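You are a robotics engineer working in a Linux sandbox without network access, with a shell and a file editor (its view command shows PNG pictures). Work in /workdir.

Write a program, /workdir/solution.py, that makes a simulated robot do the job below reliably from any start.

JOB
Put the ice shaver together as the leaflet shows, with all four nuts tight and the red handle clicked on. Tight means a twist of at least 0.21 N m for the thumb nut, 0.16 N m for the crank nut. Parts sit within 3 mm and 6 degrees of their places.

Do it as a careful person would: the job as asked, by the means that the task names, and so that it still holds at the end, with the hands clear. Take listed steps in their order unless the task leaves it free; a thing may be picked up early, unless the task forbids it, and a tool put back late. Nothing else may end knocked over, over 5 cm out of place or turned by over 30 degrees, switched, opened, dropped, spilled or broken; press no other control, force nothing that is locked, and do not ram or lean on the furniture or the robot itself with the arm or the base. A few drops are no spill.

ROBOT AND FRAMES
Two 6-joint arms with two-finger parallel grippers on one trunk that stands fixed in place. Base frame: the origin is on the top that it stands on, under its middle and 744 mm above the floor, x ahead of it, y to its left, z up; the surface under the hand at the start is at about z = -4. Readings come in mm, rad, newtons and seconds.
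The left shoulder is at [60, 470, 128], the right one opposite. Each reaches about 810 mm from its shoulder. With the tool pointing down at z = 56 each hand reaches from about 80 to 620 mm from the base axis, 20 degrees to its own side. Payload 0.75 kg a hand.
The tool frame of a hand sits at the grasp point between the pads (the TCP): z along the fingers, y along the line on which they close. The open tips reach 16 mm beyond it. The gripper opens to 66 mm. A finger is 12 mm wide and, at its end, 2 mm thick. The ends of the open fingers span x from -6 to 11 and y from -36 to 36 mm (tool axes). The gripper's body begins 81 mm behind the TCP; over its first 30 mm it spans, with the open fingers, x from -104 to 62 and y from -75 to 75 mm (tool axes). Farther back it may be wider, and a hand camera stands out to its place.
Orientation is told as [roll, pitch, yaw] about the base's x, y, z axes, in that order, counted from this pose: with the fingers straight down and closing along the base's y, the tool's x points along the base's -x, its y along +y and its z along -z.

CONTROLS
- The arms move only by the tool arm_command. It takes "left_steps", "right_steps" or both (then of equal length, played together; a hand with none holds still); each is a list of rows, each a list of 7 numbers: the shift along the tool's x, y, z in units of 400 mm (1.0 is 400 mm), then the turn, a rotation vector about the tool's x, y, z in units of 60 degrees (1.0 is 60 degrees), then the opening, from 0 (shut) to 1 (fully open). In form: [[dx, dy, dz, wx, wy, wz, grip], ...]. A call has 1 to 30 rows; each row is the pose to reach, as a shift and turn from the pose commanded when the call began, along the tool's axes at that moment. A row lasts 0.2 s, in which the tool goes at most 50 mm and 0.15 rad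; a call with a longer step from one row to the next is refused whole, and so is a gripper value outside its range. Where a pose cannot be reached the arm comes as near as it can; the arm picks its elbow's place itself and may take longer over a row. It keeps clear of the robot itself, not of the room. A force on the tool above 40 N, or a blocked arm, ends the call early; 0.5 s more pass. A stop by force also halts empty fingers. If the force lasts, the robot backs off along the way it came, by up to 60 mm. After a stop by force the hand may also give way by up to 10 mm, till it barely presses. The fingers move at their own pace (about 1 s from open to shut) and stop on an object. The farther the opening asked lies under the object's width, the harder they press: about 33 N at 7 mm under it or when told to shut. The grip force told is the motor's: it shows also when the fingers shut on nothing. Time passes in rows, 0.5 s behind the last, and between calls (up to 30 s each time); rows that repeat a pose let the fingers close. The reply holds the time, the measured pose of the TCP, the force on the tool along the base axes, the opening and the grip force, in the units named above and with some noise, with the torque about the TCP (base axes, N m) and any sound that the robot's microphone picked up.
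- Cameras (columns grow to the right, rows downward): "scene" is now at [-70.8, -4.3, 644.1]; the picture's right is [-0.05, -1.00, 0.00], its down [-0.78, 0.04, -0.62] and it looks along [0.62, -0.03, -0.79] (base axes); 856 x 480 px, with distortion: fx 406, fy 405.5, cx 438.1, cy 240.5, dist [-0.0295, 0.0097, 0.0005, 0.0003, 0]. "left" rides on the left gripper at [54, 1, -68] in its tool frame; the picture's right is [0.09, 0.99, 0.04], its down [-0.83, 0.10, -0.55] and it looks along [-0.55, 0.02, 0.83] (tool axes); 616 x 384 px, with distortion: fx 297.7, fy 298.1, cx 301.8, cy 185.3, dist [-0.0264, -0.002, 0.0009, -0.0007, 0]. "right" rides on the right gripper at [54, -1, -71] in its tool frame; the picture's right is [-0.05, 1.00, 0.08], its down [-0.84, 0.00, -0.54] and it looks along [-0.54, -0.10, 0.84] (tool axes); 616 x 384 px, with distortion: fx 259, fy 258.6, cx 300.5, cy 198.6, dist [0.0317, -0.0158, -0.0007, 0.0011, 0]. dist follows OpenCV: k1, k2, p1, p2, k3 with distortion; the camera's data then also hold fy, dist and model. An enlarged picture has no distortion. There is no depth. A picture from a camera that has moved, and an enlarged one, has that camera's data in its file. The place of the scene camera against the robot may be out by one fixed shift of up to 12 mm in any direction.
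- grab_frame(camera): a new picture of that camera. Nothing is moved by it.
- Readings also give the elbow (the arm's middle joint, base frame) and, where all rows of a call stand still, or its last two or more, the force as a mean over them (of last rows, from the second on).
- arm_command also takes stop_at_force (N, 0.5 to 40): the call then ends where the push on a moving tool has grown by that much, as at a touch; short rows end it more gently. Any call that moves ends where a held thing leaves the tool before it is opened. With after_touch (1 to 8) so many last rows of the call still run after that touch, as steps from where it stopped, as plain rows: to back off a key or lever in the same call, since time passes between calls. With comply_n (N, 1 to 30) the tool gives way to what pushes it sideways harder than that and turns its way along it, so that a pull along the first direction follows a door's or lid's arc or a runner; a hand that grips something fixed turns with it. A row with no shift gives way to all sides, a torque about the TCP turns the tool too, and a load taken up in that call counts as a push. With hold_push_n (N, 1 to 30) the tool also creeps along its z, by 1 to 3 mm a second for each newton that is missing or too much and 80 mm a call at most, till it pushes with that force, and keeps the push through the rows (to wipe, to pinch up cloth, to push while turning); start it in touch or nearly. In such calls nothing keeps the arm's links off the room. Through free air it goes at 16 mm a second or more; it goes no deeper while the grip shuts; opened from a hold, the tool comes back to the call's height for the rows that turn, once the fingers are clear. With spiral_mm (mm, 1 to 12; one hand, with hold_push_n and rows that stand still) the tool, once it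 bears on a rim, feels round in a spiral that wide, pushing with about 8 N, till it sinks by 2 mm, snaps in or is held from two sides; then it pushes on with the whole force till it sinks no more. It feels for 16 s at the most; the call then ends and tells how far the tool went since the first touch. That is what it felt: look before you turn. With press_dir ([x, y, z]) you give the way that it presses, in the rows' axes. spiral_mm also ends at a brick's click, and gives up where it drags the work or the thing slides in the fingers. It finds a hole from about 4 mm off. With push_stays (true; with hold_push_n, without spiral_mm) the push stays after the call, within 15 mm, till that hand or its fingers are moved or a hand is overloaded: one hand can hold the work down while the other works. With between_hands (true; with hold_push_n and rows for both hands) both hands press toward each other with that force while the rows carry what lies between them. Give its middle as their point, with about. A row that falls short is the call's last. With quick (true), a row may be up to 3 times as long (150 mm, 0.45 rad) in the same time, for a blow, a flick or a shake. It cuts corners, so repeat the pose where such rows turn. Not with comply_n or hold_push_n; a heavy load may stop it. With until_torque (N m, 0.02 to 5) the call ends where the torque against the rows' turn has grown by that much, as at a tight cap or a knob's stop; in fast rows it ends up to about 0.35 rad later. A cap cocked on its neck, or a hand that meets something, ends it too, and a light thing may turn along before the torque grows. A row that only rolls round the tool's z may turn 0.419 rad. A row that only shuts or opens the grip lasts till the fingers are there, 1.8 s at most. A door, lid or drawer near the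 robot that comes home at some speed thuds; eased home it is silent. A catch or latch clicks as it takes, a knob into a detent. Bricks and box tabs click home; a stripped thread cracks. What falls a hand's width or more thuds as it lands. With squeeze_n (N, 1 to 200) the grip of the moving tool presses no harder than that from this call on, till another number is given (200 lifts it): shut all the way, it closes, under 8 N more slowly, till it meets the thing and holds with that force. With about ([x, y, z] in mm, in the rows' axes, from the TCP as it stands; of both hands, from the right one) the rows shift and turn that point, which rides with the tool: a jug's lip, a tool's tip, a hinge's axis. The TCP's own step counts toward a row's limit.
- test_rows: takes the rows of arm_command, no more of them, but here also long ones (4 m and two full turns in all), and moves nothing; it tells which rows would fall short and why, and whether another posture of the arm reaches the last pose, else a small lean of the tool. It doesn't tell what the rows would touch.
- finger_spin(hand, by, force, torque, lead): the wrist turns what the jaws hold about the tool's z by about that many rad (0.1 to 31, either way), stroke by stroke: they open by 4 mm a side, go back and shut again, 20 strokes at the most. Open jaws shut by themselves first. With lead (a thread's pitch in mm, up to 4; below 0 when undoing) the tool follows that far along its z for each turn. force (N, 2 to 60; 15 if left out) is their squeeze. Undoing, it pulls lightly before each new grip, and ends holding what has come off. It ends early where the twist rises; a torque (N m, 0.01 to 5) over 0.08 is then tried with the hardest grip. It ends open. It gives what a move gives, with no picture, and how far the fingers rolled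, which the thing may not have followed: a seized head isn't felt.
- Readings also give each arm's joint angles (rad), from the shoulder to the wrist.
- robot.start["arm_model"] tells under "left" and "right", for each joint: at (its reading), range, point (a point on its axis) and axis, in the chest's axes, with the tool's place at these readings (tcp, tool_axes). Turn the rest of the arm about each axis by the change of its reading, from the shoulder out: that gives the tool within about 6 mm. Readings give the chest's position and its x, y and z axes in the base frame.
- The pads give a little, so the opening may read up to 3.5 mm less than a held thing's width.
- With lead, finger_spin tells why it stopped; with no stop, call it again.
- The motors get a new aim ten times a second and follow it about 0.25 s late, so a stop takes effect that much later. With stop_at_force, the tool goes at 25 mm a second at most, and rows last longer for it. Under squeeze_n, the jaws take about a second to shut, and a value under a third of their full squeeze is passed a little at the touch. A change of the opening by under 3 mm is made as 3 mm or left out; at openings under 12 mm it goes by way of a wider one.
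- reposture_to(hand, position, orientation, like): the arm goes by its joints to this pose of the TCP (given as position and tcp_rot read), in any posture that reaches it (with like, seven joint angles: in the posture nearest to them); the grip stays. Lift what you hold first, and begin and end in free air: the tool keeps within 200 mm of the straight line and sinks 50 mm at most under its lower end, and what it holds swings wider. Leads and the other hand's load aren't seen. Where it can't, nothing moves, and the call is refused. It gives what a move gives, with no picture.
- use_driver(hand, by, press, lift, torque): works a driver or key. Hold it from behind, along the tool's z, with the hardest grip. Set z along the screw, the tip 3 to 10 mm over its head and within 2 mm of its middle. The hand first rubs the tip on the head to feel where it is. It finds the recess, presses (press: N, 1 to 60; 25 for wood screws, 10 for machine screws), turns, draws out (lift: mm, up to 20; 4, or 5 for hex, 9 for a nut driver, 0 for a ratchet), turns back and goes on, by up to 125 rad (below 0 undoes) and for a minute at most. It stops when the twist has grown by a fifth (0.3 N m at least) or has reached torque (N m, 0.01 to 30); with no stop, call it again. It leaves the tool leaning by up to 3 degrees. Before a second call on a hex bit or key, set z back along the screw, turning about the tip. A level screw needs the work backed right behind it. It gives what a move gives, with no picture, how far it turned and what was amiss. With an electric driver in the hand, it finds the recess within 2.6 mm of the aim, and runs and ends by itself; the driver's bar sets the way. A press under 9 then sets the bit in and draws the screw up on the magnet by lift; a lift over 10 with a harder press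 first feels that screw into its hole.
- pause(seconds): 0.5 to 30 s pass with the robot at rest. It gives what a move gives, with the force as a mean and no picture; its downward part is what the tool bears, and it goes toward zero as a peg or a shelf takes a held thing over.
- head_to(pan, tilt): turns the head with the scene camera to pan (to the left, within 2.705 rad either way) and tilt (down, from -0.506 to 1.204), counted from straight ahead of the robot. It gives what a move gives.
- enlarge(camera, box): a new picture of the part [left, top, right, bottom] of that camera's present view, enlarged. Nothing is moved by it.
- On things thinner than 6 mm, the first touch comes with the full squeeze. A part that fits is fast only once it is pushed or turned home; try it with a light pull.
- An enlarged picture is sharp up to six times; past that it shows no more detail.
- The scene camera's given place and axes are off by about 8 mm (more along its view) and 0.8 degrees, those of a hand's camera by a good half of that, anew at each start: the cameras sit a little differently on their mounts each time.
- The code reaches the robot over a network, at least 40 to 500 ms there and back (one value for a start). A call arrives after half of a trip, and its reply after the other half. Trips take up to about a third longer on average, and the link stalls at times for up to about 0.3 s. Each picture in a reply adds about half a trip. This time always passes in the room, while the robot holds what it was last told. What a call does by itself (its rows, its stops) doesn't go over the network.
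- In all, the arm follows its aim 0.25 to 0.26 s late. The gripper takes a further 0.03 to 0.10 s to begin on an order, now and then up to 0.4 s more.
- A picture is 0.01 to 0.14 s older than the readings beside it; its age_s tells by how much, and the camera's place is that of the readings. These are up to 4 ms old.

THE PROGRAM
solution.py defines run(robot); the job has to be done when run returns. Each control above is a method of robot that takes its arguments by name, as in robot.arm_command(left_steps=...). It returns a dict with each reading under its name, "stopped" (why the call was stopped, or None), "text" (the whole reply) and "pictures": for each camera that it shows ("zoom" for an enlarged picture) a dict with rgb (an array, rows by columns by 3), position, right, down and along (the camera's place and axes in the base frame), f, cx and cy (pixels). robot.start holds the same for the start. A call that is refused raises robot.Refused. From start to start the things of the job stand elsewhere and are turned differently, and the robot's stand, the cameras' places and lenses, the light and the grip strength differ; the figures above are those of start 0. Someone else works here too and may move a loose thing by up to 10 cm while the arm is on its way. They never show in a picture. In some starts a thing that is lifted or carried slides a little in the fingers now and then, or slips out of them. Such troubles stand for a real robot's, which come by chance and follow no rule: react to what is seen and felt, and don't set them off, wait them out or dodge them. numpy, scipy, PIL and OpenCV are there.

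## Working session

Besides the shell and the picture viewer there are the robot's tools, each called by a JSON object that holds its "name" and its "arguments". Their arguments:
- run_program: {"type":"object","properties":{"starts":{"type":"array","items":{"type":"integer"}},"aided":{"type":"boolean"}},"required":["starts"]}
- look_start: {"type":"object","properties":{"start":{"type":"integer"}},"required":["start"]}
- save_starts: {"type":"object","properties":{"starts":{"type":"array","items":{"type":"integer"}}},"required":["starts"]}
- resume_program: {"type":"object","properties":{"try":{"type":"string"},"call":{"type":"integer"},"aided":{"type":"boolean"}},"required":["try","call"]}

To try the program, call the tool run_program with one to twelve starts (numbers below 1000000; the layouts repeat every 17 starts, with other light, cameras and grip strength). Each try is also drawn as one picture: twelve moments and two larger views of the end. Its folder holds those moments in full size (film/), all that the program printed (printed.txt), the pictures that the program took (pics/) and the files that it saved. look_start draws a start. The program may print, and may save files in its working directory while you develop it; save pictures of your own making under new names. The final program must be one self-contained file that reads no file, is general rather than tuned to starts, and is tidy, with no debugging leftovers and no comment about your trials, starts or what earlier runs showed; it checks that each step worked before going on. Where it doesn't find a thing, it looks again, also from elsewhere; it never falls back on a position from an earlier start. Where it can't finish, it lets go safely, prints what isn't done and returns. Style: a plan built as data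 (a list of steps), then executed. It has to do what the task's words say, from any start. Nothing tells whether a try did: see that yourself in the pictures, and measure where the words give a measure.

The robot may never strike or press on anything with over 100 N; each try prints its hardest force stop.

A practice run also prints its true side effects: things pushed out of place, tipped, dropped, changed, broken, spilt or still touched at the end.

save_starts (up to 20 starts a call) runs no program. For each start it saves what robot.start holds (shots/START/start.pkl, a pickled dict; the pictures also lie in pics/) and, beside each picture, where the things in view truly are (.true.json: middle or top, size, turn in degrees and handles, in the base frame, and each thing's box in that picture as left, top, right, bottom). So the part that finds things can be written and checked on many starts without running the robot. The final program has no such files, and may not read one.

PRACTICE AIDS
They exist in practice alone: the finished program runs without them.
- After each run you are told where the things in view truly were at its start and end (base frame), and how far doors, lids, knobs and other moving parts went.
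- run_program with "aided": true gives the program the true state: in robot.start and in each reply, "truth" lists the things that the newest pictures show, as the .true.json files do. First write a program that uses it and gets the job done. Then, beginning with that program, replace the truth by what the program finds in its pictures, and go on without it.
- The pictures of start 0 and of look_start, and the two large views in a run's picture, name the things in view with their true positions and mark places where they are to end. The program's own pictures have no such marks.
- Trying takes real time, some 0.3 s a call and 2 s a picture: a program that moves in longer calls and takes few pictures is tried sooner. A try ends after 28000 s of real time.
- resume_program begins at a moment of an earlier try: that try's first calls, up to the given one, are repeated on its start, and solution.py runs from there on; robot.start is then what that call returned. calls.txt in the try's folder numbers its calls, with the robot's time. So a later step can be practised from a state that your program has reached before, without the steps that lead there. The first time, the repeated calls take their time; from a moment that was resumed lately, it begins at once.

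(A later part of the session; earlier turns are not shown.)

```bash
cd /workdir && python3 dev/final.py >/dev/null; cat src/10_geometry.py | head -40; cat src/40_arms.py
```

```text
"""Assembles the ice shaver with two arms, guided by shape models fitted to the camera pictures."""

from collections import namedtuple
from copy import copy
from itertools import islice, product

import cv2
import numpy as np
from scipy.ndimage import label, maximum_filter
from scipy.spatial import ConvexHull
from scipy.spatial.transform import Rotation

# ---------------------------------------------------------------- geometry

UP = np.array([0.0, 0.0, 1.0])
DOWN = np.diag([-1.0, 1.0, -1.0])


def pose(p=(0, 0, 0), R=None):
    T = np.eye(4)
    T[:3, 3] = p
    if R is not None:
        T[:3, :3] = R
    return T


def turn(vector):
    return cv2.Rodrigues(np.array(vector, float))[0]


def turn_vector(R):
    return Rotation.from_matrix(R[:3, :3]).as_rotvec()


def inverse(T):
    return pose(-T[:3, :3].T @ T[:3, 3], T[:3, :3].T)


def carry(T, points):
    return np.asarray(points, float) @ T[:3, :3].T + T[:3, 3]
# ---------------------------------------------------------------- arms

class Trouble(Exception):
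    """Something did not go as planned."""


class Camera(Frame):
    def __init__(self, robot, name, T, parent=None):
        super().__init__(T, parent)
        self.robot, self.name = robot, name
        self.picture = robot.start["pictures"][name]
        self.lens = View(self.picture, self)

    def wide(self):
        self.picture = self.robot.grab_frame(camera=self.name)["pictures"][self.name]
        return View(self.picture, self)

    def close(self, centre, half):
        """An enlarged view that spans about half (mm, across and down) to each side of a point."""
        limits = self.lens.limits
        half = np.clip(np.divide(half, self.lens.pixel_size(centre)), 20, limits / 2)
        middle = np.clip(self.lens.project(centre), half, limits - half)
        reply = self.robot.enlarge(camera=self.name, box=np.r_[middle - half, middle + half].round().tolist())
        self.picture = reply["pictures"]["zoom"]
        return View(self.picture, self)


class Linkage:
    """An arm's joints: swing, lean of the upper arm, elbow bend, forearm roll, wrist bend and tool roll."""

    AXES = np.eye(3)[[2, 1, 1, 2, 1, 2]]
    LOW = np.array([-2.0, -0.6, 0.25, -2.6, 0.25, -3.0])
    HIGH = np.array([2.0, 1.37, 2.8, 2.6, 2.17, 3.0])
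    SOFTNESS = np.array([0, 2.1, 2.0, 10, 10, 0]) / 1000

    def __init__(self, start, side):
        model = start["arm_model"][side]
        shoulder, elbow, wrist = np.array(model["point"], float)[[1, 3, 5]]
        self.shoulder = shoulder + start["chest position"]
        self.upper, self.fore, self.tool = norm(elbow - shoulder), norm(wrist - elbow), norm(model["tcp"] - wrist)

    def frames(self, q):
        """The tool's pose, and a point on each joint's axis with that axis."""
        p, R, points, axes = self.shoulder, np.eye(3), [], []
        for axis, angle, length in zip(self.AXES, q, (0, self.upper, self.fore, 0, self.tool, 0)):
            points.append(p)
            axes.append(R @ axis)
            R = R @ turn(axis * angle)
            p = p + length * R[:, 2]
        return pose(p, R), np.array(points), np.array(axes)

    def forward(self, q):
        return self.frames(q)[0]

    def joints(self, T):
        d = T[:3, 3] - self.tool * T[:3, 2] - self.shoulder
        bend = np.arccos(np.clip((d @ d - self.upper ** 2 - self.fore ** 2) / (2 * self.upper * self.fore), -1, 1))
        swing = np.arctan2(d[1], d[0])
        lean = np.arctan2(norm(d[:2]), d[2]) - np.arctan2(self.fore * np.sin(bend), self.upper + self.fore * np.cos(bend))
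        R = (turn(UP * swing) @ turn((0, lean + bend, 0))).T @ T[:3, :3]
        return np.array([swing, lean, bend, np.arctan2(R[1, 2], R[0, 2]), lean_of(R), np.arctan2(R[2, 1], -R[2, 0])])

    def allows(self, q, spare=0.03):
        """Whether the joints are within range, with the elbow kept off the wall to the right of the bench."""
        elbow = self.shoulder[1] + self.upper * np.sin(q[1]) * np.sin(q[0])
        return min(*(q - self.LOW), *(self.HIGH - q), (elbow + abs(self.shoulder[1]) + 40) / self.upper) > spare

    def spine(self, q):
        """Points along the middle of the upper arm and the forearm."""
        points = self.frames(q)[1]
        return np.vstack([np.linspace(points[1], points[2], 8), np.linspace(points[2], points[3], 10)])

    def loads(self, q):
        """The torque of the arm's own weight at each joint (N m)."""
        _, points, axes = self.frames(q)
        masses = ((2, (points[1] + points[2]) / 2, 0.8), (3, (points[2] + 2 * points[3]) / 3, 0.75),
                  (5, (points[4] + points[5]) / 2, 0.9))
        across = np.cross(axes, UP)
        return 9.81e-3 * sum(kg * ((at - points) * across).sum(1) * (np.arange(6) < n) for n, at, kg in masses)

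    def torques(self, q, point, force):
        """The torque at each joint with which a point of the tool exerts a force (N m)."""
        T, points, axes = self.frames(q)
        return np.cross(axes, carry(T, point) - points) @ force / 1000

    def stiction(self, q):
        """How far each moving joint trails its aim."""
        return np.array([4.0, 2 + 1.3 * self.loads(q)[1], 10.0, 2.4, 4.0, 5.2]) / 1000

    def command(self, q):
        """The pose to ask for, so that the arm sags to the joints q."""
        return self.forward(q - self.SOFTNESS * self.loads(q))


FINGERTIP = np.array([3.0, 0.0, 15.5])
OPEN = 66.0
LINK = 45.0
FINGER = np.vstack([box((-3, 9), (-0.5, 2.5), (16.3,)), box((-30, 24), (4, 34), (-60,))])
PALM = [box((-30, 24), (-76, 76), (-112, -79)), box((-30, 24), (-62, 62), (-81, -60)),
        box((-105, 20), (-28, 28), (-140, -80)), box((-35, 35), (-38, 38), (-235, -110))]
LENS = box((38, 68), (-15, 15), (-100, -56))


def finger_shape(side):
    shape = Shape().block(FINGER * (1, side, 1))
    outer, far, near = np.array([(8, 1.5, 15.5), (-1.87, -0.15, 15.5), (8, -0.05, 15.5)])
    for ends in ((outer, outer + (6.97, 15.26, -35)), (far, far + (-18.2, 5.05, -50)), (far, near), (near, outer)):
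        shape.line(*np.multiply(ends, (1, side, 1)))
    return shape


def cloud(corners, gap):
    """Points that fill a convex solid, about gap apart."""
    share = np.linspace(0, 1, 25)[:, None, None, None]
    points = np.vstack([corners, (corners[:, None] * share + corners * (1 - share)).reshape(-1, 3)])
    return points[np.unique((points // gap), axis=0, return_index=True)[1]]


FINGER_POINTS = cloud(FINGER, 5)
PALM_POINTS = np.vstack([cloud(corners, 14) for corners in PALM + [LENS]])


def gripper_points(*openings):
    finger = np.vstack([FINGER_POINTS + (0, opening / 2, 0) for opening in openings])
    return np.vstack([finger, finger * (1, -1, 1), PALM_POINTS])


class Hand(Frame):
    """An arm with its gripper, at its true pose: the readings, put right by errors that are learnt from pictures."""

    OFFSETS, SAG, TOOL, STAND, DRIFT, SCALE = *(slice(k, k + 6) for k in range(0, 30, 6)), 30
    SPREAD = np.r_[[0.045] * 6, 1e-4, 0.008, 0.008, 0.03, 0.03, 1e-4, [3] * 3, [0.015] * 3, [8] * 3, [0.015] * 3,
                   [0.7] * 3, [0.003] * 3, 0.025]
    PLAY = np.diag(np.r_[[0.25] * 3, [0.001] * 3] ** 2)

    def __init__(self, robot, side, head):
        super().__init__(np.eye(4))
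        self.robot, self.side, self.head = robot, side, head
        self.linkage = Linkage(robot.start, side)
        self.errors, self.covariance = np.zeros(len(self.SPREAD)), np.diag(self.SPREAD ** 2)
        self.mount = inverse(self.told(robot.start)) @ camera_pose(robot.start["pictures"][side])
        self.camera = Camera(robot, side, self.mount.copy(), self)
        self.fingers = [Body(finger_shape(sign), np.eye(4), parent=self) for sign in (1, -1)]
        palm = Shape()
        for corners in PALM:
            palm.block(corners)
        self.forearm = Body(Shape().solid(LINK, -self.linkage.fore, 30), np.eye(4), parent=self)
        self.bodies = self.fingers + [Body(shape, np.eye(4), parent=self) for shape in (palm, Shape().block(LENS))]
        self.bodies += [self.forearm, Body(Shape().solid(75, -130, 300), pose(self.linkage.shoulder))]
        self.q = self.aim = self.linkage.joints(self.told(robot.start))
        self.opening, self.held, self.aim_known, self.snaps = OPEN, None, True, 0
        self.partner = None
        self.read(robot.start)

    def told(self, reply):
        R = Rotation.from_euler("xyz", reply[self.side + "_tcp_rot"]).as_matrix()
        return pose(reply[self.side + "_position"], R @ DOWN)

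    def read(self, reply):
        self.reply = reply
        self.snaps += any(sound in reply.get("text", "") for sound in ("snap", "click"))
        self.width = reply[self.side + "_grip_width"]
        self.force, self.torque = (np.array(reply[self.side + name], float) for name in ("_wrist_force", "_torque"))
        for finger, sign in zip(self.fingers, (1, -1)):
            finger.T = pose((0, sign * self.width / 2, 0))
        self.moved_to(self.told(reply))

    def moved_to(self, told):
        q = self.linkage.joints(told)
        kept = np.ones(len(self.errors))
        kept[self.DRIFT] = np.exp(-norm(q - self.q) / 0.6)
        self.errors *= kept
        self.covariance = self.covariance * np.outer(kept, kept) + np.diag((1 - kept ** 2) * self.SPREAD ** 2)
        self.q, self.T = q, self.predict(q, self.errors)
        self.forearm.T = pose(-UP * self.linkage.tool, turn(-UP * q[5]) @ turn((0, -q[4], 0)))

    def predict(self, q, errors):
        arm = self.linkage.forward(q + errors[self.OFFSETS] + errors[self.SAG] * self.linkage.loads(q))
        T = step_pose(errors[self.STAND]) @ arm @ step_pose(errors[self.TOOL] + errors[self.DRIFT])
        T[:3, 3] += errors[self.SCALE] * (carry(T, self.camera.T[:3, 3]) - self.head.p)
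        return T

    def joints_for(self, T):
        """The joint readings at which the tool truly has this pose."""
        errors, T = self.errors, T.copy()
        T[:3, 3] -= errors[self.SCALE] / (1 + errors[self.SCALE]) * (carry(T, self.camera.T[:3, 3]) - self.head.p)
        arm = inverse(step_pose(errors[self.STAND])) @ T @ inverse(step_pose(errors[self.TOOL] + errors[self.DRIFT]))
        q = level = self.linkage.joints(arm) - errors[self.OFFSETS]
        for _ in range(2):
            q = level - errors[self.SAG] * self.linkage.loads(q)
        return q

    def reaches(self, T):
        q = self.joints_for(T)
        return q[2] > 0.33 and self.linkage.allows(q)

    def belief(self):
        """This hand as a loose frame for a fit."""
        self.rates = np.stack([step_between(self.T, self.predict(self.q, self.errors + nudge)) / 1e-5
                               for nudge in np.eye(len(self.errors)) * 1e-5], 1)
        return Loose(self, self.rates @ self.covariance @ self.rates.T + self.PLAY)

    def learn(self, belief):
        """Takes in where a fit has put this hand."""
        gain = self.covariance @ self.rates.T @ belief.weight
        self.errors = self.errors + gain @ step_between(belief.mean, self.T)
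        self.covariance = self.covariance - gain @ (np.linalg.inv(belief.weight) - belief.covariance) @ gain.T
        self.errors[self.DRIFT] += step_between(self.predict(self.q, self.errors), self.T)
        self.T = self.predict(self.q, self.errors)

    def view(self, centre=None, half=None):
        view = self.camera.wide() if centre is None else self.camera.close(centre, half)
        self.moved_to(camera_pose(self.camera.picture) @ inverse(self.mount))
        return view

    def send(self, aims, **options):
        """Plays joint aims as rows. A stop makes the robot drop the aims of both arms."""
        short, limits = [], (45, 0.4 if options.get("quick") else 0.14)
        for before, after in zip([self.aim] + aims, aims):
            step = step_between(self.linkage.command(before), self.linkage.command(after))
            short += list(np.linspace(before, after, int((norm(step.reshape(2, 3)) / limits).max()) + 2)[1:])
        for first in range(0, len(short), 20):
            origin, chunk = self.linkage.command(self.aim), short[first:first + 20]
            steps = np.array([step_between(origin, self.linkage.command(q)) for q in chunk])
            rows = np.c_[steps[:, :3] / 400, steps[:, 3:] / np.radians(60), np.full(len(chunk), self.opening / OPEN)]
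            try:
                self.read(self.robot.arm_command(**{self.side + "_steps": rows.tolist()}, **options))
            except self.robot.Refused as refusal:
                raise Trouble(f"the {self.side} arm refused: {refusal}")
            stopped = self.reply["stopped"] or ("short by" in self.reply["text"] and "out of reach")
            if stopped:
                self.partner.moved_to(self.partner.told(self.reply))
                for hand in (self, self.partner) if self.reply["stopped"] else (self,):
                    hand.aim, hand.aim_known = hand.q, False
                raise Trouble(f"the {self.side} arm stopped: {stopped}")
            self.aim = chunk[-1]

    def follow(self, path, **options):
        """Moves the joints along a path, with each aim led by as much as friction holds the joint back."""
        lead, extreme, aims = self.aim - self.q, self.q, []
        for q in path:
            stiction = self.linkage.stiction(q)
            way = np.sign(q - extreme) * (np.abs(q - extreme) > 0.15 * stiction)
            lead = np.where(way != 0, way * stiction, lead)
            extreme = np.where(way != 0, q, extreme)
            aims.append(q + lead)
        self.send(aims, **options)

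    def straight(self, goal, pace, start=None):
        """A joint path along a straight line, pace (mm) to a row."""
        start = self.T if start is None else start
        step = step_between(start, goal)
        count = int(max(norm(step[:3]) / pace, norm(step[3:]) / 0.09)) + 1
        return [self.joints_for(start @ step_pose(step * (k + 1) / count)) for k in range(count)]

    def swing(self, start, end):
        """A path on which all joints turn evenly."""
        poses = [self.linkage.forward(q) for q in np.linspace(start, end, 9)]
        steps = np.array([step_between(a, b) for a, b in zip(poses, poses[1:])])
        count = int(8 * max(norm(steps[:, :3]).max() / 28, norm(steps[:, 3:]).max() / 0.1)) + 1
        return list(np.linspace(start, end, count + 1)[1:])

    def go(self, path):
        if not self.linkage.allows(path[-1], 0):
            raise Trouble(f"the {self.side} arm does not reach there")
        self.follow(path)

    def line_to(self, goal, pace=12.0):
        self.go(self.straight(goal, pace))

    def glide(self, goal, pace=10.0):
        """A slow move in free air, whose end also shows how far the robot's aim is from where it was believed."""
        start, path = self.q, self.straight(goal, pace)
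        self.go(path)
        moved = np.abs(self.q - start) > 0.6 * self.linkage.stiction(start)
        self.aim = self.aim + 0.3 * moved * np.clip(self.q - path[-1], -0.012, 0.012)

    def ease(self):
        """Stops pressing on whatever the hand touches."""
        self.send([self.q + 0.2 * np.clip(self.aim - self.q, -0.01, 0.01)])

    def wrist_for(self, q, goal, point):
        """The joints q with the wrist set so that a point of the tool lies plumb over its place in the goal pose."""
        T = self.predict(q, self.errors)
        miss = np.r_[(carry(goal, point) - carry(T, point))[:2], turn_vector(goal @ inverse(T))[2]]
        told, points, axes = self.linkage.frames(q)
        rates = np.c_[np.cross(axes, carry(told, point) - points)[:, :2], axes[:, 2]][3:].T
        return q + np.r_[0, 0, 0, np.linalg.solve(rates, miss).clip(-0.05, 0.05)]

    def trim(self, goal, point, within=0.5):
        """Lines a point of the tool up with the goal by the wrist, while friction holds the large joints still."""
        large = self.q[:3]
        for _ in range(4):
            if norm((carry(goal, point) - carry(self.T, point))[:2]) > within:
                q = self.wrist_for(self.q, goal, point)
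                aim = np.r_[large, (q + np.clip(q - self.q, -0.001, 0.001))[3:]]
                self.send([aim + (0, 0.006, 0, 0, 0, 0), aim])

    def lowered(self, goal, point, depth):
        """The aim that lowers a point of the tool by the shoulder alone, with the wrist keeping it over the goal."""
        shoulder = np.eye(6)[1]
        lean = depth / norm((carry(self.T, point) - self.linkage.shoulder)[:2])
        return self.wrist_for(self.q + shoulder * lean, goal, point) + shoulder * self.linkage.stiction(self.q)

    def above(self, goal, point=FINGERTIP):
        return (carry(self.T, point) - carry(goal, point))[2]

    def dip(self, goal, point):
        """Lowers a trimmed tool the last few millimetres to the goal."""
        depth = max(self.above(goal, point), 0)
        self.send([self.lowered(goal, point, way) for way in np.linspace(0, depth, int(depth / 4) + 2)])

    def wiggle(self, goal, point, depth):
        """Circles and rocks the tool while it bears down lightly, so that a caught part finds its way."""
        aim, phase = self.lowered(goal, point, depth), np.arange(1, 19) * np.pi / 3
        swell = np.sin(phase / 6) ** 2
        self.send(list(aim + np.c_[np.zeros((18, 3)), 0.016 * np.cos(phase), 0.016 * np.sin(phase),
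                                   0.05 * np.sin(1.5 * phase)] * np.sqrt(swell)[:, None]))

    def bearing(self, q, point, force):
        """The joints q, each led by as much as it gives when a point of the tool presses down with that force."""
        return q + self.linkage.SOFTNESS * self.linkage.torques(q, point, -UP * force)

    def press(self, goal, point, force):
        """Presses straight down at the goal."""
        q = self.joints_for(goal)
        aim = self.bearing(q, point, force) + self.linkage.stiction(q) * (0, 0.6, 0.6, 0, 0, 0)
        self.send([(self.aim + aim) / 2, aim, aim])

    def push(self, q, force):
        """Leans on what the hand holds at the joints q, with a force along the room's axes."""
        torques = self.linkage.torques(q, (0, 0, 0), force)
        self.send([q + self.linkage.SOFTNESS * torques + self.linkage.stiction(q) * np.clip(2 * torques, -1, 1)])

    def twisting(self):
        """The torque against a clockwise turn of the tool."""
        return -self.torque @ self.linkage.forward(self.q)[:3, 2]

    def grip(self, opening, squeeze=200):
        self.opening = float(np.clip(opening, 0, OPEN))
        self.send([self.aim], squeeze_n=squeeze)

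    def take_aim(self):
        """After a stop the robot's own aim is unknown; a small move to and fro in free air shows it."""
        if not self.aim_known:
            start, lags = self.aim, []
            for aim in (start + 3 * self.linkage.stiction(start) * (1, -1, -1, -1, 1, 1), start):
                self.send(self.swing(self.aim, aim) + [aim])
                lags.append(self.aim - self.q)
            self.aim, self.aim_known = self.aim - np.mean(lags, 0), True
```

```bash
cd /workdir && cat src/50_bench.py
```

```text
# ---------------------------------------------------------------- the bench

def is_coloured(rgb, name):
    hsv = cv2.cvtColor(rgb.reshape(1, -1, 3) / 255, cv2.COLOR_RGB2HSV).reshape(rgb.shape)
    hue, saturation, value = np.moveaxis(hsv, -1, 0)
    return {
        None: value >= 0,
        "teal": (abs(hue - 170) < 45) & (saturation > 0.25),
        "yellow": (abs(hue - 54) < 32) & (saturation > 0.3),
        "red": (abs(wrap(hue, 360)) < 25) & (saturation > 0.45),
        "pale": (saturation < 0.38) & (value > 0.3),
        "black": (saturation < 0.45) & (value < 0.42),
    }[name]


class Part(Body):
    """A part of the shaver. One that has strayed from where it was put may lean on something, or have fallen over."""

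    fallen = strayed = False

    def __init__(self, kind, T, size):
        super().__init__(SHAPES[kind], T, size)
        self.kind, self.looks, self.fallen = kind, LOOKS[kind], lean_of(T) > 0.5
        if self.lying:
            self.shape = LYING_SHAPES[kind]

    @property
    def hold(self):
        return (WAISTS if self.fallen else HOLDS)[self.kind]

    @property
    def waist(self):
        return UP * self.hold.height * self.size

    @property
    def lying(self):
        return self.fallen and lean_of(self.T) < 2.75

    @property
    def period(self):
        """The turn about the upright after which the part looks the same (degrees), or 0 if it is round."""
        return 360 if self.lying else self.looks.period

    def patch(self):
        """Points at which the part shows its colour."""
        radius, height = self.looks.patch
        return self.middle + circle(12) * 5 if self.fallen else self.to_world(circle(12) * radius + UP * height)

    def looks_right(self, views, shifts=(0, 0, 0)):
        """Whether the views show the part's colour where it is, or would be after each shift."""
        patch = self.patch()
        return is_coloured(best_view(views, patch.mean(0)).colour(patch + np.expand_dims(shifts, -2)), self.looks.colour)

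    def overhang(self, R):
        """How far the part reaches below its foot when it is turned like this."""
        return max(-(self.shape.points() @ R[2, :3]).min() * self.size, 0)

    def overlaps(self, other):
        depth = 7 if self.strayed else 1.5
        return (min(norm(self.p - other.p) - 15, norm(self.middle - other.middle) - 12) < 0
                or any(a.gap(b.to_world(b.shape.corners)) < -depth for a, b in ((self, other), (other, self))))

    def point_along(self, axis):
        """Turns the part about its waist until its axis runs this way."""
        about = carry(self.T, self.waist)
        self.T = pose(about, turn(np.cross(self.T[:3, 2], unit(axis)))) @ pose(-about) @ self.T

    def settle(self, view, hiders):
        """Takes the part as strayed, and lets it lean if that fits the picture clearly better. Tells by how much."""
        start, score, self.strayed = self.T, likeness(view, self, hiders), True
        pivot = Frame(pose(self.middle))
        self.attach(pivot)
        fit([(view, [self], [self, *hiders])], [Loose(pivot, [3, 3, 2, 0.15, 0.15, 0.1])], (4, 3, 2, 1.2))
        self.attach(None)
        if likeness(view, self, hiders) < score + 0.04:
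            self.T = start
        return abs(lean_of(self.T) - lean_of(start))

    def sliding(self, spread, lift=0.05):
        """This part as a loose frame that stays on its face."""
        swivel = spread / 50 if self.period else 1e-4
        root = np.kron(np.eye(2), self.T[:3, :3].T) * [spread, spread, lift, 1e-4, 1e-4, swivel]
        return Loose(self, root @ root.T)


class Bench:
    """What is known of the table and of the parts on it, in the frame of the levelled scene camera."""

    GAZE = {"pan": -0.17, "tilt": 0.94}
    AREA = np.array([(40, -620), (600, 460)])
    PLAIN, FAINT = 0.4, 0.35

    def __init__(self, robot):
        self.robot = robot
        self.head = Camera(robot, "scene", camera_pose(robot.start["pictures"]["scene"]))
        self.size, self.table = 1.0, -4.0
        self.base, self.parts, self.trays = None, [], []
        self.homes, self.fixtures, self.first_pictures = [], [], []

    def search(self, kind, views, area, size, hiders=(), lean=0):
        """Places in an area at which the views show a part of this kind, at this lean: (score, part), best first."""
        R = turn((0, np.radians(lean), 0))
        probe = Part(kind, pose(R=R), size)
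        grid, height = min(probe.shape.ball[1] / 10, 4.0) if probe.period else 2.5, self.ground(probe, TRAY)
        yaws = np.radians(np.arange(0, probe.period or 1, 6.0))
        counts = np.ceil((area[1] - area[0]) / 80)
        cell = (area[1] - area[0]) / counts
        peaks = []
        for index in np.ndindex(*counts.astype(int)):
            probe.T = pose((*(area[0] + cell * np.add(index, 0.5)), height), R)
            peaks += scan(views, probe, cell / 2, grid, yaws)
        found = []
        for _, T in sorted(peaks, key=lambda peak: -peak[0])[:40]:
            part, ray = Part(kind, T, size), T[:3, 3] - views[0].camera.p
            part.T[:3, 3] += ray * (self.ground(part, self.floor(part.middle) if self.trays else TRAY) - part.p[2]) / ray[2]
            view = best_view(views, part.middle)
            fit([(view, [part], [part, *hiders])], [part.sliding(4, 1 if self.trays else 4)], (5, 3, 2))
            found.append((likeness(view, part, hiders) * (1.0 if part.looks_right(views) else 0.4), part))
        return sorted(found, key=lambda item: -item[0])

    def rescale(self, factor):
        """Grows the whole scene about the camera, which leaves its pictures as they are."""
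        eye = self.head.p
        self.size *= factor
        self.table = eye[2] + factor * (self.table - eye[2])
        for body in self.parts + self.trays:
            body.T[:3, 3] = eye + factor * (body.p - eye)
            body.size = self.size

    def level(self, views, told):
        """Fits the camera's lean and the parts' size, given that the parts stand on a level table."""
        for part in self.parts:
            ray = part.p - self.head.p
            part.T[:3, 3] += ray * (self.table + part.looks.level * self.size - part.p[2]) / ray[2]
        loose = [Loose(self.head, [25] * 3 + [0.015] * 3, told)] + [part.sliding(20, 0.3) for part in self.parts]
        fit([(view, self.parts, self.parts) for view in views], loose, (5, 3, 2, 1.5))
        shift = told[:3, 3] - self.head.p
        for frame in [self.head] + self.parts:
            frame.T[:3, 3] += shift
        table, self.table = self.table, self.table + shift[2]
        self.rescale((table - told[2, 3]) / (self.table - told[2, 3]))

    def admit(self, found, least):
        """Adds those of the scored parts that are missing and have room, the best first."""
        for score, part in sorted(found, key=lambda item: -item[0]):
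            if score > least and self.missing(part.kind) and not any(part.overlaps(other) for other in self.parts):
                self.parts.append(part)
                note(score < 0.5 or self.trays, "found", part.kind, score, part.p, round(lean_of(part.T) * 57.3), {round(lean_of(p.T) * 57.3): round(s, 2) for s, p in sorted(found, key=lambda item: item[0]) if p.kind == part.kind and norm(p.middle - part.middle) < 50})

    def gather(self, kinds, views):
        """Adds the missing parts of these kinds that are seen standing."""
        views = [view.without(self.parts) for view in views]
        self.admit([item for kind in filter(self.missing, kinds)
                    for item in self.search(kind, views, self.AREA, self.size, self.parts)], self.PLAIN)

    def strays(self, kind, views, news, hiders):
        """Where a missing part may be, at its first place or where the pictures have changed: (evidence, part)."""
        searches = [(news, self.AREA, lean) for lean in (0, *(WAISTS[kind].rests if kind in WAISTS else ()))]
        searches += [(views, T[:2, 3] + [[-15], [15]], 0) for name, T in self.homes if name == kind]
        for pictures, area, lean in searches:
            for _, part in self.search(kind, pictures, area, self.size, hiders, lean)[:6]:
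                view = best_view(views, part.middle)
                askew = part.settle(view, hiders)
                fresh = likeness(best_view(pictures, part.middle), part, hiders)
                if fresh > 0.3 and likeness(view, part, hiders) > self.FAINT and part.looks_right(views):
                    yield (fresh - 0.25) * (1 - askew) * len(view.edges(part, [part, *hiders], 3.0)[0]), part

    def missing(self, kind):
        return LOOKS[kind].count - sum(part.kind == kind for part in self.parts)

    def fitted(self, kind):
        return next(part for part in self.shaver() if part.kind == kind)

    def shaver(self):
        return [part for part in self.parts if self.base in part.chain()]

    def loose(self, kind=None):
        return [part for part in self.parts if part.parent is None and part is not self.base and kind in (None, part.kind)]

    def tiles(self):
        return [self.head.close(np.array([x, y, 0.0]), (260, 146)) for x in (140, 290, 460) for y in (230, -70, -370)]

    def survey(self):
        self.robot.head_to(**self.GAZE)
        self.head.wide()
        told = camera_pose(self.head.picture)
        self.head.T, self.base, self.parts, self.trays, self.homes = told.copy(), None, [], [], []
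        views = self.tiles()
        self.first_pictures = [view.picture for view in views]
        middle = np.array([(200, -240), (480, 80)])
        found = [item for size in (0.95, 1.0, 1.06) for item in self.search("base", views, middle, size)]
        if not found:
            raise Trouble("the base is not seen")
        _, base = max(found, key=lambda item: item[0])
        base.T = upright(base.p, wrap(yaw_of(base.T) + np.pi / 2, 2 * np.pi / 3) - np.pi / 2)
        self.base, self.parts, self.size = base, [base], base.size
        self.level(views, told)
        for kinds in (["deck", "head", "disc", "chamber"], LOOKS, LOOKS, LOOKS):
            self.gather(kinds, views)
            self.level(views, told)
        for name, side in (("left tray", 1), ("right tray", -1)):
            places = np.array([part.p for part in self.parts if side * (part.p[1] - base.p[1]) > 0])
            if len(places) < 4:
                raise Trouble(f"the parts on the {name} are not seen")
            middle = (places.min(0) + places.max(0)) / 2
            self.trays.append(Body(SHAPES[name], upright((*middle[:2], self.table)), self.size))
        self.find_trays([])

    def note_homes(self):
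        """Keeps where the parts wait at first, and what is fixed on and about the trays."""
        self.homes = [(part.kind, part.T.copy()) for part in self.parts]
        self.homes += [(name, tray.T.copy()) for name, tray in zip(("left tray", "right tray"), self.trays)]
        self.fixtures = [Body(FIXTURES[kind], T, self.size) for kind, T in self.homes if kind in FIXTURES]

    def find_trays(self, hiders):
        view = self.head.wide()
        for tray in self.trays:
            sights, start, tries = [(view, [tray], [tray, *self.parts, *hiders])], tray.T, []
            for move in [np.eye(4)] + likeliest(sights, start, [span(60, 4), span(60, 4), 0, 0, 0, span(0.4, 0.025)], 4):
                tray.T = move @ start
                fit(sights, [Loose(tray, [5, 5, 0.05, 1e-4, 1e-4, 0.05])], (3, 2, 1.2))
                tries.append((likeness(view, tray, self.parts + hiders), tray.T))
            tray.T = max(tries, key=lambda item: item[0])[1]
            note(max(t[0] for t in tries) < 0.45, "tray", np.array([t[0] for t in tries]), step_between(start, tray.T) * DEG)

    def floor(self, points):
        """How far over the table a tray or the base plate lies under each point (at nominal size)."""
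        inside = [(np.abs(tray.to_own(points)) < tray.shape.corners.max(0))[..., :2].all(-1) for tray in self.trays]
        on_plate = self.base is not None and norm(self.base.to_own(points)[..., :2]) < 92
        return np.maximum(TRAY * np.any(inside, 0), PLATE * on_plate)

    def ground(self, part, floor):
        """The height of a part's foot when it rests on such a floor."""
        if floor == TRAY and not part.fallen:
            return self.table + part.looks.level * part.size
        return self.table + floor * part.size + part.overhang(part.T)

    def height_over(self, points):
        """How far the lowest of the points is over the floor under it."""
        return (points[:, 2] - self.table - self.size * self.floor(points)).min()

    def find_shaver(self, views, hiders):
        """Finds the base again, with all that is on it."""
        base, tries = self.base, []
        start, area = base.T, base.p[:2] + [[-140], [140]]
        for place in [base.p] + [part.p for _, part in self.search("base", views, area, self.size, hiders)[:2]]:
            base.T = upright((*place[:2], start[2, 3]), yaw_of(start))
            sights = [(best_view(views, base.middle), self.shaver(), self.shaver() + hiders)]
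            move, = likeliest(sights, base.T, [span(6, 2), span(6, 2), 0, 0, 0, span(1.05, 0.035)])
            base.T = move @ base.T
            tries.append((quality(fit(sights, [base.sliding(5)], (5, 3, 2, 1.5))), base.T))
        base.T = max(tries, key=lambda item: item[0])[1]
        note(norm(step_between(start, base.T) * DEG) > 2, "shaver", [round(t[0], 2) for t in tries], step_between(start, base.T) * DEG)

    def review(self, hiders):
        """Looks the table over again, and finds whatever is no longer where it was."""
        views = self.tiles()
        self.find_shaver(views, hiders)
        self.find_trays(hiders)
        views = [view.without(self.shaver()) for view in views]
        for part in self.loose():
            view = best_view(views, part.middle)
            fit([(view, [part], self.parts + hiders)], [part.sliding(3)])
            if part.strayed or likeness(view, part, self.parts + hiders) < self.PLAIN:
                note(True, "gone", part.kind, likeness(view, part, self.parts + hiders), part.p)
                self.parts.remove(part)
        kinds = list(filter(self.missing, LOOKS))
        if kinds:
            news = [view.since(picture).without(self.loose()) for view, picture in zip(views, self.first_pictures)]
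            self.admit([item for kind in kinds for item in self.strays(kind, views, news, self.parts + hiders)], 5)

    def is_bare(self, spot):
        """Whether the table is free of anything around a spot."""
        view = self.head.close(spot, (140, 80))
        pixels = view.project(np.vstack([spot + circle(24) * radius for radius in (8, 16, 24, 32)]))
        if not view.inside(pixels).all():
            return False
        colours = view.smooth[tuple(pixels.astype(int).T[::-1])]
        return bool(np.percentile(norm(unit(colours) - unit(np.median(view.smooth, (0, 1)))), 97) < 0.08)
```

```bash
cd /workdir && cat src/60_cell.py
```

```text
# ---------------------------------------------------------------- two hands at the bench

def tool_pose(tip, yaw, tilt):
    """The tool with its fingertips at tip, facing along yaw and pointing outward by tilt."""
    R = turn(UP * yaw) @ turn((0, -tilt, 0)) @ DOWN
    return pose(tip - R @ FINGERTIP, R)


def facing(T):
    """The yaw of a tool pose."""
    return np.arctan2(-T[0, 1], T[1, 1])


def raised(T, height):
    return pose(UP * height) @ T


class Cell:
    """Moves the hands about the bench, and keeps track of them and of the parts with all three cameras."""

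    SEEN = 0.33

    def __init__(self, robot):
        self.bench = Bench(robot)
        self.right, self.left = self.hands = [Hand(robot, side, self.bench.head) for side in ("right", "left")]
        self.right.partner, self.left.partner = self.left, self.right
        self.post = Body(Shape().solid(55, -20, 75).solid(30, 0, 600, 0, (-15, 0)), np.eye(4))
        self.watcher = None

    def sights(self, views, bodies=None):
        bodies = self.bench.parts if bodies is None else bodies
        everything = self.bench.parts + self.left.bodies + self.right.bodies
        lenses = {hand.camera: hand.bodies[2:] for hand in self.hands}
        return [(view, bodies, [body for body in everything if body not in lenses.get(view.camera, ())])
                for view in views]

    def seen(self, views, part, blur=0.7):
        """How well each view bears a part out."""
        return np.array([likeness(view, part, hiders, blur) for view, _, hiders in self.sights(views)])

    # room to move

    def clearance(self, hand, points, T, ignore=()):
        """How near the arm and the given points of the tool come to anything else when the tool is at T."""
        spine = hand.linkage.spine(hand.linkage.joints(T))
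        P, girth = np.vstack([carry(T, points), spine]), np.repeat([0, LINK + 10], [len(points), len(spine)])
        least = 60.0
        for body in self.bench.parts + self.bench.trays + hand.partner.bodies + [self.post]:
            if body not in ignore and body.parent is not hand:
                near = norm(P - body.middle) - girth < body.shape.ball[1] * body.size + least
                if near.any():
                    least = min(least, (body.size * body.shape.distance(body.to_own(P[near])) - girth[near]).min())
        return least

    def within_reach(self, hand, T):
        """The pose, pointed less toward the shoulder and then shifted toward or away from it, as the arm needs."""
        inward = unit((hand.linkage.shoulder - T[:3, 3]) * (1, 1, 0))
        while T[:3, 2] @ inward > 0.08 and not hand.reaches(T):
            T = pose(T[:3, 3], turn(0.04 * np.cross(UP, inward)) @ T[:3, :3])
        poses = (pose(inward * shift) @ T for shift in sorted(range(-120, 200, 5), key=abs))
        return next(filter(hand.reaches, poses), T)

    def lift(self, hand, height, pace=13.0):
        """Takes the hand straight up, drawing it in only where the arm's reach ends."""
        stages = np.linspace(0, height, int(abs(height) / 25) + 2)[1:]
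        poses = [hand.T] + [self.within_reach(hand, raised(hand.T, stage)) for stage in stages]
        hand.go([q for start, end in zip(poses, poses[1:]) for q in hand.straight(end, pace, start)])

    def travel(self, hand, goal):
        """Takes the hand up, across and down to a pose, no higher than is needed to pass everything."""
        points = gripper_points(max(hand.width, hand.opening))
        if hand.held:
            points = np.vstack([points, carry(hand.held.T, hand.held.shape.points() * hand.held.size)])
        routes = []
        for height in max(hand.p[2], goal[2, 3]) + np.arange(0, 260, 20):
            up, over = (self.within_reach(hand, raised(T, height - T[2, 3])) for T in (hand.T, goal))
            ends = hand.joints_for(up), hand.joints_for(over)
            poses = [self.within_reach(hand, hand.predict(q, hand.errors))
                     for q in np.linspace(*ends, 2 * len(hand.swing(*ends)) + 1)]
            room = hand.linkage.allows(ends[1]) and min(
                min(self.clearance(hand, points, T), self.bench.height_over(carry(T, points))) for T in poses)
            routes.append((room, up, [hand.joints_for(T) for T in poses[2::2]]))
            if room > 18 or height > 340:
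                break
        room, up, across = max(routes, key=lambda route: route[0])
        if room < 5:
            note(True, "way", [round(r[0]) for r in routes], hand.q, hand.joints_for(goal), routes[0][2][-1], routes[-1][2][-1])
            raise Trouble(f"the {hand.side} hand has no free way")
        if norm(up[:3, 3] - hand.p) > 3:
            self.lift(hand, up[2, 3] - hand.p[2], 26)
        hand.take_aim()
        hand.go(across)
        if norm(goal[:3, 3] - hand.p) > 6:
            hand.glide(goal, 18)

    def park(self, hand):
        if self.watcher is hand:
            self.watcher = None
        goal = pose(hand.linkage.shoulder * (1, 0.95, 1) + (240, 0, 140), DOWN)
        if norm(goal[:3, 3] - hand.p) > 30:
            self.travel(hand, goal)

    def park_both(self):
        for hand in sorted(self.hands, key=lambda hand: hand is not self.watcher):
            self.park(hand)

    def watch(self, hand):
        """Puts an idle hand where its camera sees the shaver from the side."""
        if self.watcher is hand:
            return
        base, points = self.bench.base.p, gripper_points(OPEN)
        way = base - hand.linkage.shoulder
        for aside, tilt in product(np.arange(0, 1.3, 0.15), (0.75, 0.55)):
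            yaw = np.arctan2(way[1], way[0]) - aside * np.sign(way[1])
            goal = tool_pose(carry(upright(base, yaw), (-360 * tilt, 0, 185)), yaw, tilt)
            if hand.linkage.allows(hand.joints_for(raised(goal, 60))) and self.clearance(hand, points, goal) > 35:
                self.travel(hand, goal)
                hand.grip(OPEN)
                self.watcher = hand
                self.localise(hand)
                return

    def make_way(self, hand):
        """Clears the shaver for this hand to work on, with the other one watching."""
        if self.watcher is hand:
            self.park(hand)
        self.watch(hand.partner)

    # learning the robot's errors

    def find_camera(self, hand):
        """Finds where the hand's camera truly sits, from how it sees the fingers."""
        sights = []
        for opening in (12, 38, OPEN):
            hand.grip(opening)
            sights.append((hand.view(), [Body(finger.shape, finger.T, parent=hand) for finger in hand.fingers], []))
        tries = []
        for move in likeliest(sights, hand.T, [span(9, 1.0), span(9, 1.0), span(9, 1.5), 0, 0, 0], 3):
            hand.camera.T = inverse(move @ hand.T) @ hand.T @ hand.mount
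            traces = fit(sights, [Loose(hand.camera, [5] * 3 + [0.008] * 3, hand.mount)], (5, 3, 2, 1.5))
            tries.append((quality(traces), hand.camera.T))
        hand.camera.T = max(tries, key=lambda item: item[0])[1]
        note(False, "camera", hand.side, [round(t[0], 2) for t in tries], step_between(hand.mount, hand.camera.T))

    def localise(self, hand):
        """Finds the hand's true pose from the parts that its camera sees. Tells whether that worked."""
        sights = self.sights([hand.view()], self.bench.shaver() + self.bench.loose())
        belief, tries = hand.belief(), []
        doubt = 3.2 * np.sqrt(np.diag(np.linalg.inv(belief.weight))[3:].max()) + 0.025
        ranges = [0, 0, 0, span(doubt, 0.011), span(doubt, 0.011), span(doubt / 2, 0.03)]
        for move in likeliest(sights, hand.camera.world(), ranges, 3 if doubt > 0.07 else 1):
            hand.T = inverse(move) @ belief.mean
            traces = fit(sights, [belief], (7, 5, 3, 2, 1.2))
            tries.append((quality(traces), hand.T, belief.covariance))
        score, hand.T, belief.covariance = max(tries, key=lambda item: item[0])
        note(score < 0.5, "localise", hand.side, round(doubt, 3), score, step_between(belief.mean, hand.T) * DEG)
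        if score < 0.42:
            hand.T = belief.mean
            return False
        hand.learn(belief)
        return True

    def tour(self, hand):
        """Takes the hand's camera to one view of its side of the table after another. Tells if each showed the parts."""
        shoulder, base = hand.linkage.shoulder, self.bench.base
        tray = min(self.bench.trays, key=lambda tray: norm(tray.p - shoulder))
        stations = [(tray, 60, 200, -0.5, 0), (tray, 30, 160, 0.6, 0), (tray, 130, 160, -0.2, 0.2),
                    (base, 170, 200, 0, 0.35), (base, 150, 170, -0.6, 0.1)]
        for target, back, height, aside, tilt in stations:
            way = (target.p - shoulder) * (1, 1, 0)
            yaw = np.arctan2(way[1], way[0]) - aside * np.sign(shoulder[1])
            tip = carry(upright(target.p, yaw), (-min(back, norm(way) - 230 * (1 + tilt)), 0, height))
            goal = self.within_reach(hand, tool_pose(tip, yaw, tilt))
            if self.clearance(hand, gripper_points(OPEN), goal) > 20:
                self.travel(hand, goal)
                yield self.localise(hand)

    def calibrate(self, hand):
        """Learns the arm's errors by looking at the parts from several poses."""
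        looks = sum(self.tour(hand))
        if looks < 5:
            looks += sum(self.tour(hand))
        self.park(hand)
        if looks < 3:
            raise Trouble(f"the {hand.side} camera does not show the parts")

    def get_bearings(self):
        """Finds the parts and the robot's own errors; the arms' travel then gives the scene its true scale."""
        for hand in self.hands:
            self.park(hand)
            self.find_camera(hand)
        self.bench.survey()
        for hand in self.hands:
            self.calibrate(hand)
        stretch = 1 + np.average([hand.errors[Hand.SCALE] for hand in self.hands],
                                 weights=[1 / hand.covariance[Hand.SCALE, Hand.SCALE] for hand in self.hands])
        self.bench.rescale(1 / stretch)
        for hand in self.hands:
            hand.errors[Hand.SCALE] = (1 + hand.errors[Hand.SCALE]) / stretch - 1
            hand.T = hand.predict(hand.q, hand.errors)
        for kind in filter(self.bench.missing, LOOKS):
            self.look_for(kind)
        self.bench.note_homes()
        note(True, "size", self.bench.size * 100, "table", self.bench.table, "parts", len(self.bench.parts))

    # seeing

    def at_shaver(self, point):
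        return bool(norm((point - self.bench.base.p)[:2]) < 100 * self.bench.size)

    def look_for(self, kind):
        """Searches the table for a missing part, at need with the hands' cameras. Tells whether one turned up."""
        bench, missing = self.bench, self.bench.missing(kind)
        self.park_both()
        bench.gather([kind], bench.tiles())
        for hand in self.hands:
            if bench.missing(kind) < missing:
                break
            hand.grip(OPEN)
            for _ in self.tour(hand):
                view = hand.view().without(bench.parts)
                found = bench.search(kind, [view], bench.AREA, bench.size, bench.parts + hand.fingers)
                bench.admit([(score, part) for score, part in found
                             if view.inside(view.project(part.to_world(part.shape.corners))).all()], 0.48)
                if bench.missing(kind) < missing:
                    break
            self.park(hand)
        return bench.missing(kind) < missing

    def pictures(self, hand, focus):
        views = [hand.view(), self.bench.head.close(focus - UP * 10, (150, 85))]
        if self.watcher and self.at_shaver(focus):
            views.append(self.watcher.view(focus - UP * 20, (140, 90)))
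        return views

    def adjust(self, views, part, frame, spread, ranges=None, others=()):
        """Fits the hands that took the views, the shaver, and a frame that carries a part.

        With ranges, the frame is first searched for that far about its believed pose.
        Returns how well each view then bears the part out.
        """
        hands = [hand for hand in self.hands if any(view.camera is hand.camera for view in views)]
        beliefs = [hand.belief() for hand in hands]
        loose = beliefs + [self.bench.base.sliding(1.0)] * self.at_shaver(part.p) + list(others)
        fit(self.sights(views, [other for other in self.bench.parts if other is not part]), loose, (7, 4, 2))
        if ranges:
            sights, start, world, tries = self.sights(views, [part]), frame.T, frame.world(), []
            for move in [np.eye(4)] + likeliest(sights, world, ranges, 3):
                frame.T = start @ inverse(world) @ move @ world
                guess = Loose(frame, spread)
                fit(sights, [guess], (5, 3, 2))
                tries.append(((self.seen(views, part).clip(0) ** 2).sum() * (1.0 if tries else 1.06), guess.mean, frame.T))
            _, mean, frame.T = max(tries, key=lambda item: item[0])
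            note(norm(step_between(start, frame.T) * DEG) > 3, "search", part.kind, np.array([t[0] for t in tries]), step_between(start, frame.T) * DEG)
        else:
            mean = frame.T
        loose.append(Loose(frame, spread, mean))
        fit(self.sights(views), loose, (4, 2, 1.2))
        shown(views, loose)
        for hand, belief in zip(hands, beliefs):
            hand.learn(belief)
        self.expect_near(views[1], part)
        return self.seen(views, part)

    def expect_near(self, view, part):
        """Makes sure that what is believed to stand about a part is still there."""
        (_, _, hiders), = self.sights([view])
        for group in [self.bench.shaver()] + [[other] for other in self.bench.loose() if other is not part]:
            found = [view.edges(body, hiders, 3.0) for body in group]
            scores = np.concatenate([view.agreement(pixels, normals, 1.2) for _, pixels, normals, _ in found])
            if len(scores) > 120 * len(group) and view.inside(view.project(group[-1].middle)) and scores.mean() < 0.17:
                raise Trouble(f"the {group[0].kind} is not where it was")

    def look_at(self, hand, part, search=False):
        """Measures a part against the hand that is about to take it."""
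        lean = 0.08 if part.strayed else 1e-4
        spread = [2, 2, 1.5, lean, lean, 0.04 if part.looks.period else 1e-4]
        ranges = search and [span(12, 1.5), span(12, 1.5), span(9, 3), 0, 0, 0]
        seen = self.adjust(self.pictures(hand, part.middle), part, part, spread, ranges)
        note(seen[0] < 0.42, "seen", part.kind, seen)
        if seen[0] < self.SEEN:
            raise Trouble(f"the {part.kind} is not where it was")
        if abs(part.T[2, 2]) > 0.997:
            part.point_along(UP * part.T[2, 2])
```

```bash
cd /workdir && python3 dev/final.py /workdir/solution.py && cp -r src old/src_060 && grep -n "note(\|shown(\|keep(\|traceback\|DEG\| tr(" solution.py; df -h /workdir | tail -1; du -sh runs
```

```text
unused local within_reach self
unused local find_camera self
unused local holds self
unused local work_down self
unused local twist self
undefined set()
2327 lines; long: []
/dev/vda        252G   13G   69G  16% /
11G	runs
```

{"name": "run_program", "arguments": {"starts": [204,205,206,207,208,209,210,211,212,213,214,215]}}

```text
start 204: the simulator could not run this start; take another

start 205: the simulator could not run this start; take another

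start 206: the simulator could not run this start; take another

start 207: the simulator could not run this start; take another

start 208: the simulator could not run this start; take another

start 209: the simulator could not run this start; take another

start 210: the simulator could not run this start; take another

start 211: the simulator could not run this start; take another

start 212: the program ran to its end; ended at 1937 s after 1641 calls; force stops 0; side effects: none; picture: runs/060_start212/film.png
truly, at the start (base frame, mm): shaver base middle [345.0, -134.0, 53.0], turned -92.0 degrees; steel ice cup middle [269.0, 52.0, 29.0], turned -44.0 degrees; shaver leg middle [423.0, 241.0, 42.0], turned -153.0 degrees; shaver leg middle [360.0, 243.0, 42.0], turned -83.0 degrees; shaver leg middle [321.0, 235.0, 42.0], turned -130.0 degrees; shaver deck middle [370.0, 113.0, 16.0], turned 97.0 degrees; grating disc middle [325.0, -404.0, 11.0], turned -174.0 degrees; ice chamber middle [400.0, -415.0, 33.0], turned 76.0 degrees; spiked pusher middle [394.0, -485.0, 61.0], turned -60.0 degrees; chamber head middle [408.0, -334.0, 14.0], turned -71.0 degrees; brass bush middle [323.0, -307.0, 14.0], turned 49.0 degrees; crank arm middle [281.0, -328.0, 24.0], turned -95.0 degrees; thumb nut middle [265.0, 194.0, 11.0], turned 117.0 degrees; thumb nut middle [255.0, -436.0, 11.0], turned -106.0 degrees; thumb nut middle [241.0, 140.0, 11.0], turned -75.0 degrees; crank nut middle [254.0, 237.0, 11.0], turned 71.0 degrees
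truly, at the end (base frame, mm): shaver base middle [345.0, -134.0, 53.0], turned -92.0 degrees; steel ice cup middle [344.0, -135.0, 36.0], turned -163.0 degrees; shaver leg middle [306.0, -196.0, 50.0], turned 104.0 degrees; shaver leg middle [311.0, -71.0, 50.0], turned -174.0 degrees; shaver leg middle [417.0, -137.0, 50.0], turned 78.0 degrees; shaver deck middle [336.0, -149.0, 102.0], turned 148.0 degrees; grating disc middle [346.0, -133.0, 105.0], turned -125.0 degrees; ice chamber middle [346.0, -134.0, 131.0], turned 67.0 degrees; spiked pusher middle [345.0, -135.0, 161.0], turned 91.0 degrees; chamber head middle [345.0, -135.0, 165.0], turned -53.0 degrees; brass bush middle [345.0, -135.0, 174.0], turned 97.0 degrees; crank arm middle [314.0, -116.0, 200.0], turned 148.0 degrees; thumb nut middle [311.0, -70.0, 104.0], turned -32.0 degrees; thumb nut middle [307.0, -195.0, 104.0], turned 164.0 degrees; thumb nut middle [417.0, -136.0, 104.0], turned 107.0 degrees; crank nut middle [343.0, -134.0, 215.0], turned 23.0 degrees
The ice shaver is put together.

start 213: the simulator could not run this start; take another

start 214: the simulator could not run this start; take another

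start 215: the simulator could not run this start; take another
```

```bash
cd /workdir; ls -la runs | tail -16; ls -la runs/060_start212 | head; ls runs/060_start212/pics | wc -l; du -sh runs/060_start212 runs/056_start103; free -m; df -h /workdir /tmp | cat
```

```text
drwxr-xr-x   4 agent agent  4096 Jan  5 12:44 058_start111
drwxr-xr-x   4 agent agent  4096 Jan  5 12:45 058_start112
drwxr-xr-x   4 agent agent  4096 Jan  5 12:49 058_start113
drwxr-xr-x   4 agent agent  4096 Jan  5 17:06 059_start107
drwxr-xr-x   4 agent agent  4096 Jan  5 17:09 060_start204
drwxr-xr-x   4 agent agent  4096 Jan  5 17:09 060_start205
drwxr-xr-x   4 agent agent  4096 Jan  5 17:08 060_start206
drwxr-xr-x   4 agent agent  4096 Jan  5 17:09 060_start207
drwxr-xr-x   4 agent agent  4096 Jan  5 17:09 060_start208
drwxr-xr-x   4 agent agent  4096 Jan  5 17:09 060_start209
drwxr-xr-x   4 agent agent  4096 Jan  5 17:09 060_start210
drwxr-xr-x   4 agent agent  4096 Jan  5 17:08 060_start211
drwxr-xr-x   4 agent agent  4096 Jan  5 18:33 060_start212
drwxr-xr-x   4 agent agent  4096 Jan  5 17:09 060_start213
drwxr-xr-x   4 agent agent  4096 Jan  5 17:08 060_start214
drwxr-xr-x   4 agent agent  4096 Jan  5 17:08 060_start215
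total 1656
drwxr-xr-x   4 agent agent    4096 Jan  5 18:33 .
drwxr-xr-x 146 agent agent    4096 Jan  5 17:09 ..
-rw-r--r--   1 agent agent   39104 Jan  1  1970 calls.txt
drwxr-xr-x   2 agent agent    4096 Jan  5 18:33 film
-rw-r--r--   1 agent agent 1482304 Jan  1  1970 film.png
drwxr-xr-x   2 agent agent   36864 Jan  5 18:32 pics
-rw-r--r--   1 agent agent      32 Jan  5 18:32 printed.txt
-rw-r--r--   1 agent agent  111738 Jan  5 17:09 solution.py
1122
218M	runs/060_start212
               total        used        free      shared  buff/cache   available
Mem:            3984         436        3457          13         387        3548
Swap:              0           0           0
Filesystem      Size  Used Avail Use% Mounted on
/dev/vda        252G   16G   66G  19% /
/dev/vda        252G   16G   66G  19% /du: cannot access 'runs/056_start103': No such file or directory
```

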